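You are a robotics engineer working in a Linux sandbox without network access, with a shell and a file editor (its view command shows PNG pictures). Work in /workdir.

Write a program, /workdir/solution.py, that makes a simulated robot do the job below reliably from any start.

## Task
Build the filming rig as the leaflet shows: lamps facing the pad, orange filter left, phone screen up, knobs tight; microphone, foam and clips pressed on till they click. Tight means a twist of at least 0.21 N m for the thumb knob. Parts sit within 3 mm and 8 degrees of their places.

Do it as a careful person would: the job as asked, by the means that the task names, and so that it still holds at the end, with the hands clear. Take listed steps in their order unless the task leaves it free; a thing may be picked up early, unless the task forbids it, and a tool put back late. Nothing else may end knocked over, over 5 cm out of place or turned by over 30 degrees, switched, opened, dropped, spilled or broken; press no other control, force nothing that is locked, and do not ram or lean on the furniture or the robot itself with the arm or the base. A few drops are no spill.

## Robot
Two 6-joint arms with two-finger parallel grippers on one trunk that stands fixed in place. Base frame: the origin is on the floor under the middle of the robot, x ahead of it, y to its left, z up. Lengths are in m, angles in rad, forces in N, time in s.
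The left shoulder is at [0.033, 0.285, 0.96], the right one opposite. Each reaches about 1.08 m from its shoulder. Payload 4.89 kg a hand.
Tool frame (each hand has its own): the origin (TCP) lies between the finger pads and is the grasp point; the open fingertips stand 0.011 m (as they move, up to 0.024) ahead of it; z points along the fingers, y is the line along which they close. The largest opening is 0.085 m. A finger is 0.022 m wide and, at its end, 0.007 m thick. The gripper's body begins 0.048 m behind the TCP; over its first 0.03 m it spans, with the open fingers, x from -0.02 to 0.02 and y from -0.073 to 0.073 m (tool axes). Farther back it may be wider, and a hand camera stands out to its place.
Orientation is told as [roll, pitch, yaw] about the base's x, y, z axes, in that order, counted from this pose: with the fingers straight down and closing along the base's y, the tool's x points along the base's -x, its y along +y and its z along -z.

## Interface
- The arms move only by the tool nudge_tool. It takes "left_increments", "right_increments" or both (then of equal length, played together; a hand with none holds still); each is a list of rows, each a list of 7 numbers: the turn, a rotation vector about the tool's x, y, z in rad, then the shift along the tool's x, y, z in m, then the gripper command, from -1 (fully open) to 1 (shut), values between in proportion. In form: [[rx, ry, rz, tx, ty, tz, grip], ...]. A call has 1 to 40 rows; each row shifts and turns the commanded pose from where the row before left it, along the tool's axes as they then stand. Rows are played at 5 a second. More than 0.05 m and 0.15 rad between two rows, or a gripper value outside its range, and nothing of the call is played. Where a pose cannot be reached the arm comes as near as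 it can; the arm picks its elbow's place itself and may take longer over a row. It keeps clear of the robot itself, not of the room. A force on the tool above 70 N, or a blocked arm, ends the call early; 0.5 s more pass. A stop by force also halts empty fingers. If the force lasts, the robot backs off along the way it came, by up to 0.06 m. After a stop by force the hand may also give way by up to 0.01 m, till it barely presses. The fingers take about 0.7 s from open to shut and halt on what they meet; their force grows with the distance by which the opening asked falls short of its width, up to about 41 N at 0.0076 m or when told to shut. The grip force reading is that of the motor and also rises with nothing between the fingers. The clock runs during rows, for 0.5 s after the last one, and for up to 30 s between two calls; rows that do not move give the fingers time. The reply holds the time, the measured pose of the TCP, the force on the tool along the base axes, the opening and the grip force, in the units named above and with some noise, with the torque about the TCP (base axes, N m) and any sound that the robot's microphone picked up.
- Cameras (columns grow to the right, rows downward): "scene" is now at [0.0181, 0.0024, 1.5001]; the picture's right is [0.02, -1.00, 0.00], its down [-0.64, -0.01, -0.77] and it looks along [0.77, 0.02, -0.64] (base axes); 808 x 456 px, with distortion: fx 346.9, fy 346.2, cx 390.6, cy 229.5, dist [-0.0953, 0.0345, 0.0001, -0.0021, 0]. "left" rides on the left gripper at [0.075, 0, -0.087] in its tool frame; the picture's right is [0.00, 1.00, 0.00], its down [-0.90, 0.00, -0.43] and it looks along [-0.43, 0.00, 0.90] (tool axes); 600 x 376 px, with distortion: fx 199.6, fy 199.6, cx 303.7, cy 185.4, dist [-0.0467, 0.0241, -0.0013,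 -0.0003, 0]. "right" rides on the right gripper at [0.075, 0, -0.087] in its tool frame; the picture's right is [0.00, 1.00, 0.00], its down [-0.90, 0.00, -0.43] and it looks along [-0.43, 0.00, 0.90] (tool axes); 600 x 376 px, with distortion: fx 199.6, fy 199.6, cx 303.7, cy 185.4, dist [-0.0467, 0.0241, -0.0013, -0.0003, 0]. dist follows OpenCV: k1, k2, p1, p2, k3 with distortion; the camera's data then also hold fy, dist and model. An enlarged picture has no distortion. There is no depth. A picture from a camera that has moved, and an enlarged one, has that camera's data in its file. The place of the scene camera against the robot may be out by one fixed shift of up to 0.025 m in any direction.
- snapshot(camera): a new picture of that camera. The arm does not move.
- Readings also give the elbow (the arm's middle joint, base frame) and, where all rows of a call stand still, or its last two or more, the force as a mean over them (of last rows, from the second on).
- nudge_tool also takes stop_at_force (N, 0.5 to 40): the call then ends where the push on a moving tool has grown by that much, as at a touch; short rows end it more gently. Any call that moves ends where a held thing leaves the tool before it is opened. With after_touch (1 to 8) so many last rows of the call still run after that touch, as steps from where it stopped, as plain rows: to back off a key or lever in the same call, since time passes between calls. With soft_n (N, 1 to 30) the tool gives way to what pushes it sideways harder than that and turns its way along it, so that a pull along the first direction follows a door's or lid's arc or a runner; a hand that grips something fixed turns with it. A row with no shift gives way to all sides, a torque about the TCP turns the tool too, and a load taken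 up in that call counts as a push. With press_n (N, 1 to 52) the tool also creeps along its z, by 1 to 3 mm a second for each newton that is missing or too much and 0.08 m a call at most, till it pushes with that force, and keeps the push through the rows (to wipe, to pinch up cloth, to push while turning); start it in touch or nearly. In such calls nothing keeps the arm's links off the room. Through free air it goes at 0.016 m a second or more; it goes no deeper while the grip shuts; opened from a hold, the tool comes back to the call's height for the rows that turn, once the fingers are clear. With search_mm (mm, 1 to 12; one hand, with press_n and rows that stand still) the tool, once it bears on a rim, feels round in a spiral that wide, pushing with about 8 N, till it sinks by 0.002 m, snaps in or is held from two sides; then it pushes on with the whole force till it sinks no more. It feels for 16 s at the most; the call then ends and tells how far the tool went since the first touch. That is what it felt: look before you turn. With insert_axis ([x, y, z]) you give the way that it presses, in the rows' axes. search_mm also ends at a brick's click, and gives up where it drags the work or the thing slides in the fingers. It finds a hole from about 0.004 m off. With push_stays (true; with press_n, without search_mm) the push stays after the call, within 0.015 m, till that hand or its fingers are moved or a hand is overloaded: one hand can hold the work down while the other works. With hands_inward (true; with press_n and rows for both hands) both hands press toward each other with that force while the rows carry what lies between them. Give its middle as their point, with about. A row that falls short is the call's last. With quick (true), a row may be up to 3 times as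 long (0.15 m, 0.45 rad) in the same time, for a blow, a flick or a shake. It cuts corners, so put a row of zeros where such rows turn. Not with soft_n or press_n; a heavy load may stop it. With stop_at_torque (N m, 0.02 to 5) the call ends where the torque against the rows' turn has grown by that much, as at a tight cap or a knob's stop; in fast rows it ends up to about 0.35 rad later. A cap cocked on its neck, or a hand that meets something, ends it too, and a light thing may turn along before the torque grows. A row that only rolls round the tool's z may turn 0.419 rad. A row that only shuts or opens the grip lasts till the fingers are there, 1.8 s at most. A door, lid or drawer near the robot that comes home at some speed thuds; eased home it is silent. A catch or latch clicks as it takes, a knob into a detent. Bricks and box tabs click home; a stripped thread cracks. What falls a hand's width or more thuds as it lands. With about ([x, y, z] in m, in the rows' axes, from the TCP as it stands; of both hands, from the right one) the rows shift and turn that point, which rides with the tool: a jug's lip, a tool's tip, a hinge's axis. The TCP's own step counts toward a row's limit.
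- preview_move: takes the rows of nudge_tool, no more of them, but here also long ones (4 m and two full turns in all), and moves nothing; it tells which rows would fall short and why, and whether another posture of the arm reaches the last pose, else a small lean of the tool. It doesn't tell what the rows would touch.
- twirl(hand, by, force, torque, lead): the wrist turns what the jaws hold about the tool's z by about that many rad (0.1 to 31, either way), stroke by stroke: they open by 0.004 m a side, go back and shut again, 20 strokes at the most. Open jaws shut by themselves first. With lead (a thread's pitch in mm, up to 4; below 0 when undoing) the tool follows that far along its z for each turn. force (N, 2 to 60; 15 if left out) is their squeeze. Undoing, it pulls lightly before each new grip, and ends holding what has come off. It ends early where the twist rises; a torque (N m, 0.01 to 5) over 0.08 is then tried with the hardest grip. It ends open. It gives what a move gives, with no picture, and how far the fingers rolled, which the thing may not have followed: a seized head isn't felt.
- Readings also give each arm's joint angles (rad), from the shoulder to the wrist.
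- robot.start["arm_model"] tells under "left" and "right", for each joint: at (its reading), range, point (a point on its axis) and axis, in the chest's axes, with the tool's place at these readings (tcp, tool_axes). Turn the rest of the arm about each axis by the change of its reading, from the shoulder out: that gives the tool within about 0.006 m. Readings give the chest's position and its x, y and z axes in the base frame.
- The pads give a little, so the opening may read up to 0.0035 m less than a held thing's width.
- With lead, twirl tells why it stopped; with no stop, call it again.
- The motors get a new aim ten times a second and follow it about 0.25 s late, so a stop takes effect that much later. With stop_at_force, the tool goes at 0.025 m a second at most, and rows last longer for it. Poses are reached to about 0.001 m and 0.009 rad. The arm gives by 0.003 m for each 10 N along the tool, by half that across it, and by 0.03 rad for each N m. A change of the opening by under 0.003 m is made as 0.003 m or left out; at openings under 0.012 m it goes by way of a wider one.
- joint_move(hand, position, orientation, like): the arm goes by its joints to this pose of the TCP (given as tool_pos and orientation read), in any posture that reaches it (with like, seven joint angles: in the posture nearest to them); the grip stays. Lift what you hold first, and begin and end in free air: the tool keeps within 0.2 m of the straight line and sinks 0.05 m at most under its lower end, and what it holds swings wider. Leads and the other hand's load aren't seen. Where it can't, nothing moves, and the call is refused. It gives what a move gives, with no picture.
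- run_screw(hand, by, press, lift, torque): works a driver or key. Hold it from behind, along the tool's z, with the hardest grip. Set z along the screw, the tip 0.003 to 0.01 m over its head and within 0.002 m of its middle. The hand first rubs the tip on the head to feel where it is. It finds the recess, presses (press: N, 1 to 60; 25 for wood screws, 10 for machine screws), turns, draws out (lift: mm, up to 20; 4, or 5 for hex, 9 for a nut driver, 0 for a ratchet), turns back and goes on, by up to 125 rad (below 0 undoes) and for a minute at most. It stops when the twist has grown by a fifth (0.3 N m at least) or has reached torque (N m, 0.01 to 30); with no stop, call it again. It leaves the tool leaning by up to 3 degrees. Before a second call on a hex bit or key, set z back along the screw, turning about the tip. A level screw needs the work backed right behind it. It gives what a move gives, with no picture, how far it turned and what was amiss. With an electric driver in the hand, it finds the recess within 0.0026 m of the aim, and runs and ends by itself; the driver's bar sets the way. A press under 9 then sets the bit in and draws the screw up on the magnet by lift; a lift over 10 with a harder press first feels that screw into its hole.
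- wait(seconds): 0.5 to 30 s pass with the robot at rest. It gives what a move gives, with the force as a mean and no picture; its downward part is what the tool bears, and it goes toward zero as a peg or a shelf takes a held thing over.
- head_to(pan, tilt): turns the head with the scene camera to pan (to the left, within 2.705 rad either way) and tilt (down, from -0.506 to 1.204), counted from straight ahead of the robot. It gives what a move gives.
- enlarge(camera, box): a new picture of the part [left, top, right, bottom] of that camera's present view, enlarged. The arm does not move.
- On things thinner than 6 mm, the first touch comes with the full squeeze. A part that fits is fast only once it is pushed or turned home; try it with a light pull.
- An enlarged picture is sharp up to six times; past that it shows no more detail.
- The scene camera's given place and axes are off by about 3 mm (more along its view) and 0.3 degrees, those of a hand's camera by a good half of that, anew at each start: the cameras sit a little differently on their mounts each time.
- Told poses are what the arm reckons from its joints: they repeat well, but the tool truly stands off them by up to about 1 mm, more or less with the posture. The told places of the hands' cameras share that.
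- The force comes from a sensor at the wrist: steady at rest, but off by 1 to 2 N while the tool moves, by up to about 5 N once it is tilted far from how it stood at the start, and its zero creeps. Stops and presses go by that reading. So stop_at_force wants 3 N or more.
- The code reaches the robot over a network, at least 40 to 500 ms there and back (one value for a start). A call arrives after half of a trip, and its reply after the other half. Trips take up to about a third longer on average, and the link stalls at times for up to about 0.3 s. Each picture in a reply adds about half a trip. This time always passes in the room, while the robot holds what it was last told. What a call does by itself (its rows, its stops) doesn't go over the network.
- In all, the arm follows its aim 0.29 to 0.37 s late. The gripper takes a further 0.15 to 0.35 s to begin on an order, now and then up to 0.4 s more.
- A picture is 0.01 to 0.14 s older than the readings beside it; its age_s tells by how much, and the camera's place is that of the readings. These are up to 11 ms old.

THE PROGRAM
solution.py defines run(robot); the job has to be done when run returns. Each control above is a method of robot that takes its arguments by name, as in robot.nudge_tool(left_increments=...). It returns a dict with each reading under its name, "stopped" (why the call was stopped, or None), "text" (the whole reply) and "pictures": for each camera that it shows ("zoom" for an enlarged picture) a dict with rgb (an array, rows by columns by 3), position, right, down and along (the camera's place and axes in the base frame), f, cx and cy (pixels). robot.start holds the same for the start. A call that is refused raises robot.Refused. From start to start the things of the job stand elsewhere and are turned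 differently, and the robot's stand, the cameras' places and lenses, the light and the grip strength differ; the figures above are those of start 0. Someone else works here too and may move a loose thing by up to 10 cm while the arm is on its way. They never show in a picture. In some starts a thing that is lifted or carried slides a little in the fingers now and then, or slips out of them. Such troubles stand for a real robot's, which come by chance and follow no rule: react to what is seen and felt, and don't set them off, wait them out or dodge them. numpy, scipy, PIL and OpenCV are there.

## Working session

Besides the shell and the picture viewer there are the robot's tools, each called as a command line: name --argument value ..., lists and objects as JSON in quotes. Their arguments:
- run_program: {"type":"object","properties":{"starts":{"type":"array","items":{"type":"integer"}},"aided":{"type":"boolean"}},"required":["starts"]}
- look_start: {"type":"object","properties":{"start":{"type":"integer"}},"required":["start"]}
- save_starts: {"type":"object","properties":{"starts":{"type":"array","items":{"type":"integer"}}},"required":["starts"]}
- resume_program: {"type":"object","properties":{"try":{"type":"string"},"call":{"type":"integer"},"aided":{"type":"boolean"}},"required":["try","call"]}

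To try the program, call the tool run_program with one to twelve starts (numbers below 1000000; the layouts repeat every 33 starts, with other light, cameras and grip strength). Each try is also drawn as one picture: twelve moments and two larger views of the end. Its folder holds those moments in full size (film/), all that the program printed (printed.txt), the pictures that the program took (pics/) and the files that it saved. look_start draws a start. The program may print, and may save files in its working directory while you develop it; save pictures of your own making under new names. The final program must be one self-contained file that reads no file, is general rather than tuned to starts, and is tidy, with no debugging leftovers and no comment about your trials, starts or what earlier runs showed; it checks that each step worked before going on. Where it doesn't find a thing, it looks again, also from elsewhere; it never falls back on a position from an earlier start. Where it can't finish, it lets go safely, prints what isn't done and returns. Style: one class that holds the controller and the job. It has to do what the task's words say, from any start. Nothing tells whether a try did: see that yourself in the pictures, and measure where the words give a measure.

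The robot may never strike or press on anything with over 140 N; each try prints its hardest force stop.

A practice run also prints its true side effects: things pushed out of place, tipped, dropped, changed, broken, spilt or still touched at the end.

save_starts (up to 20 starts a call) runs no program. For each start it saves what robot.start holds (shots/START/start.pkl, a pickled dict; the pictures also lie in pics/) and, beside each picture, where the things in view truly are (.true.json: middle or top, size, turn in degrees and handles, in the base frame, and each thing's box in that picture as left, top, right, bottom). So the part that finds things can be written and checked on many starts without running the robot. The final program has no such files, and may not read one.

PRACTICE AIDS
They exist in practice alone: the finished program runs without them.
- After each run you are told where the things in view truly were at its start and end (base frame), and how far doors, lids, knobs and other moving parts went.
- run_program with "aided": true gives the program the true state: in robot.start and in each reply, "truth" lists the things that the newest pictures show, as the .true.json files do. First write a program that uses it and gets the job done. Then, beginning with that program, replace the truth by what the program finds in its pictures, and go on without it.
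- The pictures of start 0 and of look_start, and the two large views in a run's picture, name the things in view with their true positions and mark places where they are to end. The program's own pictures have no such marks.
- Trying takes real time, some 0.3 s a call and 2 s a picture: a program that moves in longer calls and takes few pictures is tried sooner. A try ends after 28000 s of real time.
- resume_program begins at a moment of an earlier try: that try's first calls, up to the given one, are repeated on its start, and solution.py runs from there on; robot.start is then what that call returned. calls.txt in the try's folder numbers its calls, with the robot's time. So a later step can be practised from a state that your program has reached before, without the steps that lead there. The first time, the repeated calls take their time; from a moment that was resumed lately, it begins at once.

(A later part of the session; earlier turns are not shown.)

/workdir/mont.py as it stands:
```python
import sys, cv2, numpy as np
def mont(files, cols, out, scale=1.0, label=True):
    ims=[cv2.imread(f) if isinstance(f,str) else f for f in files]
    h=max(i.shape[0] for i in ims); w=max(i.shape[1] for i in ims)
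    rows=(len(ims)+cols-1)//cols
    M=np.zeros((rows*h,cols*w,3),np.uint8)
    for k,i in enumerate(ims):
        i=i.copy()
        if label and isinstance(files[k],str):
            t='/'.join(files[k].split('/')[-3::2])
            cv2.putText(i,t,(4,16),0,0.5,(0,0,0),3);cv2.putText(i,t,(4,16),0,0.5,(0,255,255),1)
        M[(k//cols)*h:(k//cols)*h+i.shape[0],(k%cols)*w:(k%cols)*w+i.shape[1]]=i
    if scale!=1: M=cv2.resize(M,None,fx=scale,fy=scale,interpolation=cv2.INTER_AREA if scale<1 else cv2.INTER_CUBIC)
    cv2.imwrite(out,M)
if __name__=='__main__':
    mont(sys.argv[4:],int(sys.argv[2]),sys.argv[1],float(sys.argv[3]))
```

```bash
cd /workdir && sed -n 251,440p src/o_act.py; cat devsolution.py load.py; cat dbg.py
```

```text
                log("knob", "turned %.1f support %.2f" % (turned, support), moved(knob.pose, T, knob.shape), 1000 * T[:3, 3]); show("knob", [view], [(knob.shape, T)])  #D
                if support < 0.5:
                    raise Trouble("it is not on its stud")
                knob.pose = T
            poses, done = pose(place(knob.pose, KNOB_RIM)) @ arc, 0
            hand.engaged = -poses[0][:3, 2]
            self.settle(hand, poses[0], hand.engaged, within=0.6 * MM)
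            idle = self.twist(hand, knob)
            self.set_gap(hand, 0)
            if not snug:
                snug = not self.play(hand, poses[1:], stop_at_torque=0.12)
                done = np.abs(poses - hand.aim).max((1, 2)).argmin()
            twists = [0.0]
            while snug and done < len(arc) - 1 and min(twists[-2:]) < TIGHT and twists[-1] < 1.3 * TIGHT and len(twists) < 40:
                step = np.clip(TIGHT - twists[-1], 0.02, 0.08)
                axis = pose(knob.pose[:3, 3])
                self.play(hand, [axis @ pose(turn=rot(-step * Z)) @ inv(axis) @ hand.aim], 3)
                twists.append(self.twist(hand, knob) - idle)
                done += step / STROKE_STEP
                snug = len(twists) < 6 or max(twists) > 0.09
            log("  stroke", "done %.1f" % done, snug, np.array(twists), "open %.1f" % (1000 * self.opening(hand)))  #D
            hand.engaged = -hand.aim[:3, 2]
            self.set_gap(hand, KNOB_GAP)
            if twists[-1] >= TIGHT:
                return self.draw_back(hand)
            turned += done * STROKE_STEP
            knob.pose = shifted(knob.pose, -done * STROKE_STEP * LEAD * Z * (not snug))
            self.play(hand, poses[int(done):0:-1], 0)
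        raise Trouble("it does not get tight")

    def in_seat(self, thing, spot, views):
        """Whether the views show the part in its seat."""
        T, support = refine(thing.shape, thing.pose, views, [0.001, 0.001, 0.002, 0.02, 0.02, 0.02], self.others(thing), (3, 2, 1.2, 0.7, 0.5))
        seat = self.seat(spot)[0]
        shift = place(T, thing.shape.middle * Z) - place(seat, thing.shape.middle * Z)
        turn = np.linalg.norm(rotvec((inv(seat @ like_turns(thing.kind.turns)) @ T)[:, :3, :3]), axis=1).min()
        turn = angle(T[:3, 2], seat[:3, 2]) if thing.kind.turns == ROUND else turn
        log("RESULT", spot.name, len(views), "%.2f" % support, 1000 * shift, "%.1f deg" % np.degrees(turn)); show("result", views, [(thing.shape, T)], self.others(thing))  #D
        thing.pose = T
        return support > 0.4 and np.linalg.norm(shift) < 2.5 * MM and turn < np.radians(5)

    def fit(self, hand, spot, like):
        """Puts the held part into its place, makes it fast and checks that it sits there."""
        thing, host, clicks = hand.load, spot.host.part, self.clicks
        self.insert(hand, spot, like)
        if spot.kind in CLICKING and self.clicks == clicks:
            self.set_gap(hand, 0)
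            self.push(hand, 24)
        slid = spot.kind in CLICKING and self.clicks > clicks
        self.release(hand)
        if slid:
            thing.pose[:3, 3] = self.seat(spot)[0][:3, 3]
        point = place(thing.pose, thing.shape.middle)
        for force in (28, 34, 40):
            if spot.kind in CLICKING and self.clicks == clicks:
                self.press_home(hand, thing, force)
                thing.pose[:3, 3] = self.seat(spot)[0][:3, 3]
        if not self.in_seat(thing, spot, [self.shoot(hand, point, thing.shape.radius + 0.02)]):
            views = self.look_around(hand, point, thing.shape.radius + 0.03, max(0.19, 2 * thing.shape.radius), 3)
            self.relocate(host, refine(host.shape, host.pose, views, [0.002, 0.002, 0.001, 0.006, 0.006, 0.01], self.others(host))[0])
            if not self.in_seat(thing, spot, views):
                raise Trouble("it does not sit in its place", look=False)
        thing.host, spot.part = host, thing
        spot.fast = spot.kind != "knob" and (spot.kind not in CLICKING or self.clicks > clicks)

    # ------------------------------------------------------------ the job

    def holder(self, thing):
        return next((hand for hand in self.hands.values() if hand.load is thing), None)

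    def choose(self, spots, turn):
        """The next of these places to fill, with the part for it; the turn steps through the other choices."""
        things = [thing for thing in self.loose() if thing.kind.name in [spot.kind for spot in spots]]
        costs = {}
        for (i, thing), (j, spot) in product(enumerate(things), enumerate(spots)):
            if thing.kind.name == spot.kind and self.holder(thing):
                return thing, spot
            if thing.kind.name == spot.kind and thing.pose is not None:
                seat, way = self.seat(spot)
                costs[i, j] = min(self.plan(thing, seat, way)[0], 3) + np.linalg.norm(seat[:3, 3] - thing.pose[:3, 3])
        if not costs:
            raise Trouble("its part can't be found")
        order = sorted(costs, key=lambda pair: 1.01 * costs[pair] + costs.get((1 - pair[0], 1 - pair[1]), 0))
        i, j = order[turn % len(order)]
        return things[i], spots[j]

    def set_aside(self, thing):
        """Moves a loose part that is in the way to free ground."""
        self.inspect(thing)
        up = max(all_ups(thing.kind), key=lambda way: thing.pose[2, :3] @ way)
        options = [option for option in self.parking(thing, [up]) if np.linalg.norm((option[0] - thing.pose)[:3, 3]) > 0.06]
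        for target, _ in sorted(options, key=lambda option: option[1])[:40]:
            move = self.plan(thing, target, LIFT * Z)[1]
            if move:
                self.pick(thing, move)
                return self.put_down(move.hand, move.target)
        raise Trouble("another part is in the way")

    def neighbours(self, thing, T, within):
        """The other loose parts that come that near to a part at that pose, the nearest first."""
        points = place(T, np.vstack([thing.shape.edge, thing.shape.skin]))
        gaps = [(gap_to(other.shape, other.pose, points, 0.0).min(), other) for other in self.loose()
                if other is not thing and other.pose is not None and not self.holder(other)]
        return [other for gap, other in sorted(gaps, key=lambda pair: pair[0]) if gap < within]

    def bring(self, thing, spot):
        """Takes a part to its place, by way of regrips where it needs them."""
        if self.holder(thing):
            self.measure_hold(self.holder(thing))
            return self.fit(self.holder(thing), spot, np.eye(4))
        for other in self.neighbours(thing, self.seat(spot)[0], 4 * MM):
            self.set_aside(other)
        for _ in range(5):
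            self.inspect(thing)
            seat, way = self.seat(spot)
            cost, move = self.plan(thing, seat, way)
            if cost > 2:
                cost, move = self.plan(thing, seat, way, self.parking(thing, thing.kind.stands))
            if move is None:
                crowd = self.neighbours(thing, thing.pose, 0.04) + self.neighbours(thing, seat, 0.04)
                if not crowd:
                    raise Trouble("no grip serves")
                self.set_aside(crowd[0])
                continue
            log("PLAN", spot.name, "%.2f" % cost, move.hand.name, move.count, "tilt", np.degrees([angle((T @ move.grip)[:3, 2], -Z) for T in (thing.pose, move.target)]), "w", 1000 * move.width)  #D
            self.pick(thing, move)
            if move.last:
                return self.fit(move.hand, spot, inv(seat) @ move.target)
            self.put_down(move.hand, move.target)
        raise Trouble("it can't be stood up")

    def free_hands(self):
        """After a mishap, takes the hands back into free air and notes what they have lost."""
        for hand in self.hands.values():
            if hand.load and self.opening(hand) < 1.5 * MM:
                self.lose(hand)
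            if hand.engaged is not None and not hand.load and hand.gap < self.opening(hand) + 2 * MM:
                self.set_gap(hand, self.opening(hand) + 0.008)
            self.draw_back(hand)

    def work_on(self, step):
        """Does one step of the leaflet. Tells whether it is done."""
        mishaps, look = 0, False
        while mishaps < 8 and not all(spot.fast for spot in step):
            if checkpoint(self, step[0].kind): raise SystemExit  #D
            try:
                if look or self.base is None:
                    self.take_stock()
                look, empty = False, [spot for spot in step if spot.part is None]
                unfinished = [spot for spot in step if spot.part and not spot.fast]
                if unfinished:
                    self.make_fast(unfinished[0])
                elif empty:
                    self.bring(*self.choose(empty, mishaps // 2))
            except (Trouble, self.robot.Refused) as trouble:
                log("TROUBLE", step[0].kind, trouble)  #D
                mishaps, look, self.reason = mishaps + 1, getattr(trouble, "look", True), str(trouble)
                self.free_hands()
        return mishaps < 8

    def make_fast(self, spot):
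        if spot.kind != "knob":
            raise Trouble("it gives no click", look=False)
        self.tighten(spot.part)
        spot.fast = True

    def build(self):
        """Works through the leaflet as far as it gets, takes the hands away and tells what is left undone."""
        all(self.work_on(step) for step in self.steps)
        for hand in self.hands.values():
            try:
                if hand.load:
                    self.put_down(hand)
                self.follow(hand, PARKED[hand.name])
            except (Trouble, self.robot.Refused) as trouble:
                print(f"The {hand.name} hand stays where it is, as {trouble}.")
        undone = [spot.name for step in self.steps for spot in step if not spot.fast]
        print(f"Not done, as {self.reason}: {', '.join(undone)}." if undone else "The rig is built.")


def run(robot):
    RigBuilder(robot).build()
import os
os.environ['OMP_NUM_THREADS']=os.environ['OPENBLAS_NUM_THREADS']='1'
import sys; sys.path.insert(0,'/workdir')
from load import run
import glob as _g
SRC=''.join(open(f).read() for f in sorted(_g.glob('/workdir/src/*.py')))+open('/workdir/dbg.py').read()
import linecache; linecache.cache['rig']=(len(SRC),None,SRC.splitlines(True),'rig')
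exec(compile(SRC,'rig','exec'))
np.set_printoptions(precision=2,suppress=True,linewidth=170)
# executed after the sources in dev runs: logging, overlays, checkpoints
import os,pickle,time,json,traceback,re
_LOG=None; _N=[0]; _CALLS=[0]; _T=[0.0]; _T0=time.time(); TRY=os.path.basename(os.getcwd())
def log(*a):
    global _LOG
    if _LOG is None: _LOG=open(f'/workdir/logs/{TRY}.log' if 'start' in TRY else os.devnull,'w',buffering=1)
    print('%4d %5.0f'%(_CALLS[0],_T[0]),*[('%.2f'%x if isinstance(x,float) else x) for x in a],file=_LOG)
def moved(A,B,shape):
    return 'd %s r %s'%(((place(B,shape.middle)-place(A,shape.middle))*1000).round(1),np.degrees(rotvec(B[:3,:3]@A[:3,:3].T)).round(1))
def lying(T,shape):
    return 'at %s up %s low %.1f'%((place(T,shape.middle)*1000).round(),T[2,:3].round(2),1000*place(T,shape.corners)[:,2].min())
def offset(b,hand,target):
    T=inv(target)@b.measured(hand)@hand.hold
    return 'off %s r %s F %s'%((T[:3,3]*1000).round(1),np.degrees(rotvec(T[:3,:3])).round(1),np.round(b.reply.get(hand.name+'_mean force',b.reply[hand.name+'_ft_force']),1))
def brief(b,hand,goal):
    M=b.measured(hand); r=b.reply
    extra=[k+'='+str(v).replace('the force on the tool changed by as much as was asked','FORCE').replace("; the commanded pose now lies on the row's line, as far along as the tool got",'') for k,v in r.items() if v and not k.startswith(('left','right','chest','head','stopped in')) and k not in('text','pictures','time_s')]
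    return 'miss %s %s F %s open %.1f %s'%(((M[:3,3]-goal[:3,3])*1000).round(1),np.degrees(rotvec(M[:3,:3]@goal[:3,:3].T)).round(1),np.round(r[hand.name+'_ft_force'],1),1000*r[hand.name+'_opening'],' '.join(extra))
def show(tag,views,things,others=()):
    if 'start' not in TRY: return
    os.makedirs('ov',exist_ok=True)
    for k,view in enumerate(views):
        im=np.ascontiguousarray(view.rgb[...,::-1])
        for j,(sh,T) in enumerate(things):
            i=visible_edges(sh,T,view,others)
            for u,v in project(view,place(T,sh.edge[i]))[0]: cv2.circle(im,(int(u*8),int(v*8)),8,((0,255,0),(255,0,255))[j%2],-1,cv2.LINE_AA,3)
        cv2.putText(im,'%s %d %s'%(TRY,_CALLS[0],tag),(3,14),0,.5,(0,0,0),3); cv2.putText(im,'%s %d %s'%(TRY,_CALLS[0],tag),(3,14),0,.5,(0,255,255))
        cv2.imwrite('ov/%04d_%s%d.jpg'%(_CALLS[0],tag,k),im,[1,88])
    if tag!='knob': pickle.dump(([dict(rgb=cv2.imencode('.png',v.rgb)[1],pose=v.pose,f=v.f,centre=v.centre,tool=v.tool,blockers=[T for _,T in v.blockers]) for v in views],[T for _,T in things]),open('ov/%04d_%s.pkl'%(_CALLS[0],tag),'wb'))
class _P(pickle.Pickler):
    def persistent_id(s,o): return s.ids.get(id(o))
def _table(b):
    t={'kind:'+n:k for n,k in b.kinds.items()}; t.update({'shape:'+n:k.shape for n,k in b.kinds.items()}); t.update({'model:'+n:k for n,k in b.models.items()}); return t
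def checkpoint(b,name):
    log('==== checkpoint',name,'real %.0f cpu %.0f'%(time.time()-_T0,time.process_time()))
    if 'start' not in TRY: return
    os.makedirs('ck',exist_ok=True)
    p=_P(open('ck/%d.pkl'%_CALLS[0],'wb')); p.ids={id(v):k for k,v in _table(b).items()}
    p.dump({k:v for k,v in vars(b).items() if k not in('robot','kinds','models')})
    return name==(open('/workdir/stopat').read().strip() if os.path.exists('/workdir/stopat') else None)
def restore(b,f):
    t=_table(b); u=type('U',(pickle.Unpickler,),dict(persistent_load=lambda s,k:t[k]))(open(f,'rb')); vars(b).update(u.load())
class Proxy:
    def __init__(s,r): s.r=r; s.start=r.start; s.Refused=r.Refused
    def __getattr__(s,n):
        def f(**k):
            _CALLS[0]+=1; r=getattr(s.r,n)(**k); _T[0]=r.get('time_s',_T[0])
            m=re.findall(r'(?im)^.*(?:sound|heard|click|thud|crack).*$',r['text'])
            if m: log('   HEARD',[x[:200] for x in m])
            return r
        return f
def run(robot):
    R=json.load(open('/workdir/resume.json')) if os.path.exists('/workdir/resume.json') else {}
    s=TRY.split('start')[-1]
    try:
        if s in R and robot.start.get('time_s',1)>0:
            b=RigBuilder.__new__(RigBuilder); b.robot=Proxy(robot); b.kinds,b.models=part_kinds(),fixture_shapes()
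            restore(b,'/workdir/runs/%s/ck/%d.pkl'%tuple(R[s])); _CALLS[0]=R[s][1]
            for st,new in zip(b.steps,leaflet_steps()):
                for a,c in zip(st,new): vars(a).update({k:v for k,v in vars(c).items() if k not in('host','part','posts','fast')})
        else: b=RigBuilder(Proxy(robot))
        b.build()
        checkpoint(b,'end')
    except SystemExit: pass
    except Exception:
        log(traceback.format_exc()); print(traceback.format_exc()[-300:])
```

```bash
cd /workdir; cat dev.py; cat sm.py; ls; ls runs/020_start0 | head -30
```

```text
import sys; sys.path.insert(0,'/workdir')
import load
from load import *
import pickle,glob,json,time
from mont import mont
NAMES={'rig base':'base','linen stage pad':'pad','shoe lamp':'lamp','lamp battery':'battery','orange lamp filter':'orange filter','blue lamp filter':'blue filter','rig upright':'upright','phone bridge':'bridge','phone':'phone','microphone':'microphone','foam windshield':'foam','thumb knob':'knob','phone clip':'clip'}
def truth(s):
    out=[]
    for c in ('scene','left','right'):
        for t in json.load(open(f'/workdir/shots/{s%33}/pics/000_{c}.true.json'))['things']:
            if t['name'] in NAMES and not any(o['centre']==t['centre'] for o in out): out.append(dict(t,kind=NAMES[t['name']]))
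    return out
def view_of(v,cam=None):
    w=make_view(dict(rgb=v['rgb'],f=v['f'],cx=v['centre'][0]+.5,cy=v['centre'][1]+.5),v['pose'] if cam is None else cam); w.tool=v['tool']; return w
def overlay(view,things,scale=1,labels=()):
    im=cv2.resize(view.rgb[...,::-1],None,fx=scale,fy=scale,interpolation=cv2.INTER_CUBIC)
    for sh,T in things:
        i=visible_edges(sh,T,view)
        for u,v in (project(view,place(T,sh.edge[i]))[0]+.5)*scale-.5: cv2.circle(im,(int(u*8),int(v*8)),5,(0,255,0),-1,cv2.LINE_AA,3)
    return im
_tips=None
def survey_of(s):
    global _tips
    _tips=_tips or fixture_shapes()['fingertips']
    d=pickle.load(open(f'/workdir/data/s{s}.pkl','rb')); M={}
    for h in SIDE:
        v=view_of(d[h]['pics'][0]); T,_=refine(_tips,v.tool,[v],[.003]*3+[.004]*3,reaches=(5,4,3,2,1.2,.7,.4)); M[h]=inv(T)@v.pose
    V=[]
    for i,v in enumerate(d['survey']):
        h='right' if i<9 else 'left'; w=view_of(v,v['tool']@M[h]); w.hand=h; V.append(w)
    return V
STARTS=sorted(int(f.split('/s')[-1][:-4]) for f in glob.glob('/workdir/data/s*.pkl'))
def ortho(V,z,x0=.55,x1=1.1,y0=-.62,y1=.72,res=.001):
    xs=np.arange(x1,x0,-res); ys=np.arange(y1,y0,-res)
    P=np.stack(np.broadcast_arrays(xs[:,None],ys[None],z),-1); best=np.full(P.shape[:2],-1.); im=np.zeros(P.shape,np.uint8)
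    for v in V:
        px=project(v,P)[0]; q=-unit(P-v.pose[:3,3])[...,2]*in_frame(v,px); m=q>np.maximum(best,0)
        im[m]=cv2.remap(v.rgb[...,::-1].copy(),px.astype(np.float32),None,cv2.INTER_LINEAR)[m]; best[m]=q[m]
    return im
def toneview(v):
    col={'red':(0,0,255),'orange':(0,128,255),'yellow':(0,255,255),'green':(0,255,0),'blue':(255,0,0),'white':(255,255,255),'dark':(160,0,160),'hole':(0,0,0)}
    im=np.full(v.rgb.shape,110.)
    for t,c in col.items():
        a=np.clip(v.tones[...,TONES.index(t)]/50,0,1)[...,None]; im=im*(1-a)+a*np.array(c)
    return im.astype(np.uint8)
def grainview(v):
    g=v.grain; h=np.dstack([(np.arctan2(g[...,1],g[...,0])+np.pi)*90/np.pi,np.full(g.shape[:2],255),np.linalg.norm(g,axis=2)*255]).astype(np.uint8); return cv2.cvtColor(h,cv2.COLOR_HSV2BGR)

def load_ov(f,models=None):
    """views, poses of an overlay pickle"""
    import pickle,cv2,load
    vs,Ts=pickle.load(open(f,'rb')); out=[]
    for v in vs:
        bl=[] if models is None else [(models[n],T) for n,T in zip(('finger','finger','palm'),v['blockers'])]
        w=load.make_view(dict(rgb=cv2.imdecode(v['rgb'],1),f=v['f'],cx=v['centre'][0]+.5,cy=v['centre'][1]+.5),v['pose'],bl); w.tool=v['tool']; out.append(w)
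    return out,Ts

_K=[]
def builder(run,call=None):
    """a RigBuilder without robot, from a checkpoint"""
    if not _K: _K.extend([part_kinds(),fixture_shapes()])
    d=glob.glob(f'/workdir/runs/{run}*/ck')[0]; n=sorted(int(f[:-4]) for f in os.listdir(d))
    b=RigBuilder.__new__(RigBuilder); b.kinds,b.models=_K
    restore(b,f'{d}/{n[-1] if call is None else max(k for k in n if k<=call)}.pkl'); return b
"""sm.py RUN: anomalies of all logs of a run"""
import sys,glob,re
def nums(s): return [float(x) for x in re.findall(r'-?\d+\.?\d*',s)]
for f in sorted(glob.glob(f'/workdir/logs/{sys.argv[1]}*.log'),key=lambda f:(f.split('_')[0],int(f.split('start')[1][:-4]))):
    L=open(f).read().splitlines(); out=[]; kind=''; res=0; tries=0
    for l in L:
        m=re.match(r'\s*(\d+)\s+(\d+) +(.*)',l)
        if not m: out.append(l[:160]); continue
        n,t=m[1],m[3]; bad=False
        if t.startswith('PLAN'): kind=t[5:].split(' 0.')[0].split(' 1.')[0][:14]; bad=not re.search(r'(left|right) 1 tilt',t)
        elif t.startswith(('TROUBLE','PUT','Traceback','rig ')): bad=True
        elif t.startswith('inspect'):
            v=nums(t.split(' d [')[1]); bad=nums(t)[0]<.7 or max(map(abs,v[:3]))>9
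        elif t.startswith('pick'): v=nums(t.split('support')[1]); bad=v[0]<.7 or max(map(abs,v[1:4]))>2.5
        elif t.startswith('hold'): v=nums(t.split(' d [')[1]); bad=nums(t)[0]<.78 or max(map(abs,v[:3]))>1.5 or max(map(abs,v[3:6]))>2
        elif t.startswith('host'): v=nums(t.split('support')[1]); bad=v[0]<.65 or max(map(abs,v[1:4]))>2.5
        elif t.startswith('IN '): v=nums(t); bad=v[2]>1.9
        elif t.startswith('RESULT'): v=nums(t); res+=1; bad=v[1]<.65 or max(map(abs,v[2:5]))>1.6 or v[5]>2.5
        elif t.startswith('PUSHED'): bad=nums(t)[0]>24
        elif t.startswith('base'): bad=nums(t)[0]<.7
        elif t.startswith('stock'): bad=len(t)<25
        elif t.startswith('play'):
            h=re.search(r'heard=(.*?)( \w+=|$)',t); s=re.search(r'stopped=(.*)',t)
            bad=bool(h and not re.fullmatch(r"[\[\]' ]*(a )?(snap|click)[^,]*",h[1])) or bool(s and 'FORCE' not in s[1] and 'torque' not in s[1])
            t=re.sub(r'miss .* F ','F ',t)
        if bad: out.append(f'{n} [{kind}] '+re.sub(r' +',' ',t)[:int(sys.argv[2]) if len(sys.argv)>2 else 140])
    p=f.replace('logs','runs')[:-4]+'/printed.txt'
    try: p=open(p).read().strip()[-100:]
    except OSError: p='(running)'
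    print('==',f.split('/')[-1][:-4],'results',res,'|',' '.join(L[-1].split()[:2]),L[-1].split('real')[-1] if 'real' in L[-1] else '','|',p)
    lim=int(sys.argv[3]) if len(sys.argv)>3 else 22
    for o in out[:lim]: print('  ',o)
    if len(out)>lim: print('   ... %d more'%(len(out)-lim))
__pycache__
base0.py
build.py
caltest.py
data
dbg.py
dev.py
devsolution.py
ed.py
findtest.py
lg.sh
load.py
logs
measure.py
mont.py
padfit.py
pics
plantest.py
runs
shots
showfit.py
sm.py
solution.py
src
src_bak_017
src_bak_019
start0
tmp
tones.py
tri.py
util.py
calls.txt
ck
film
film.png
ov
pics
printed.txt
solution.py
```

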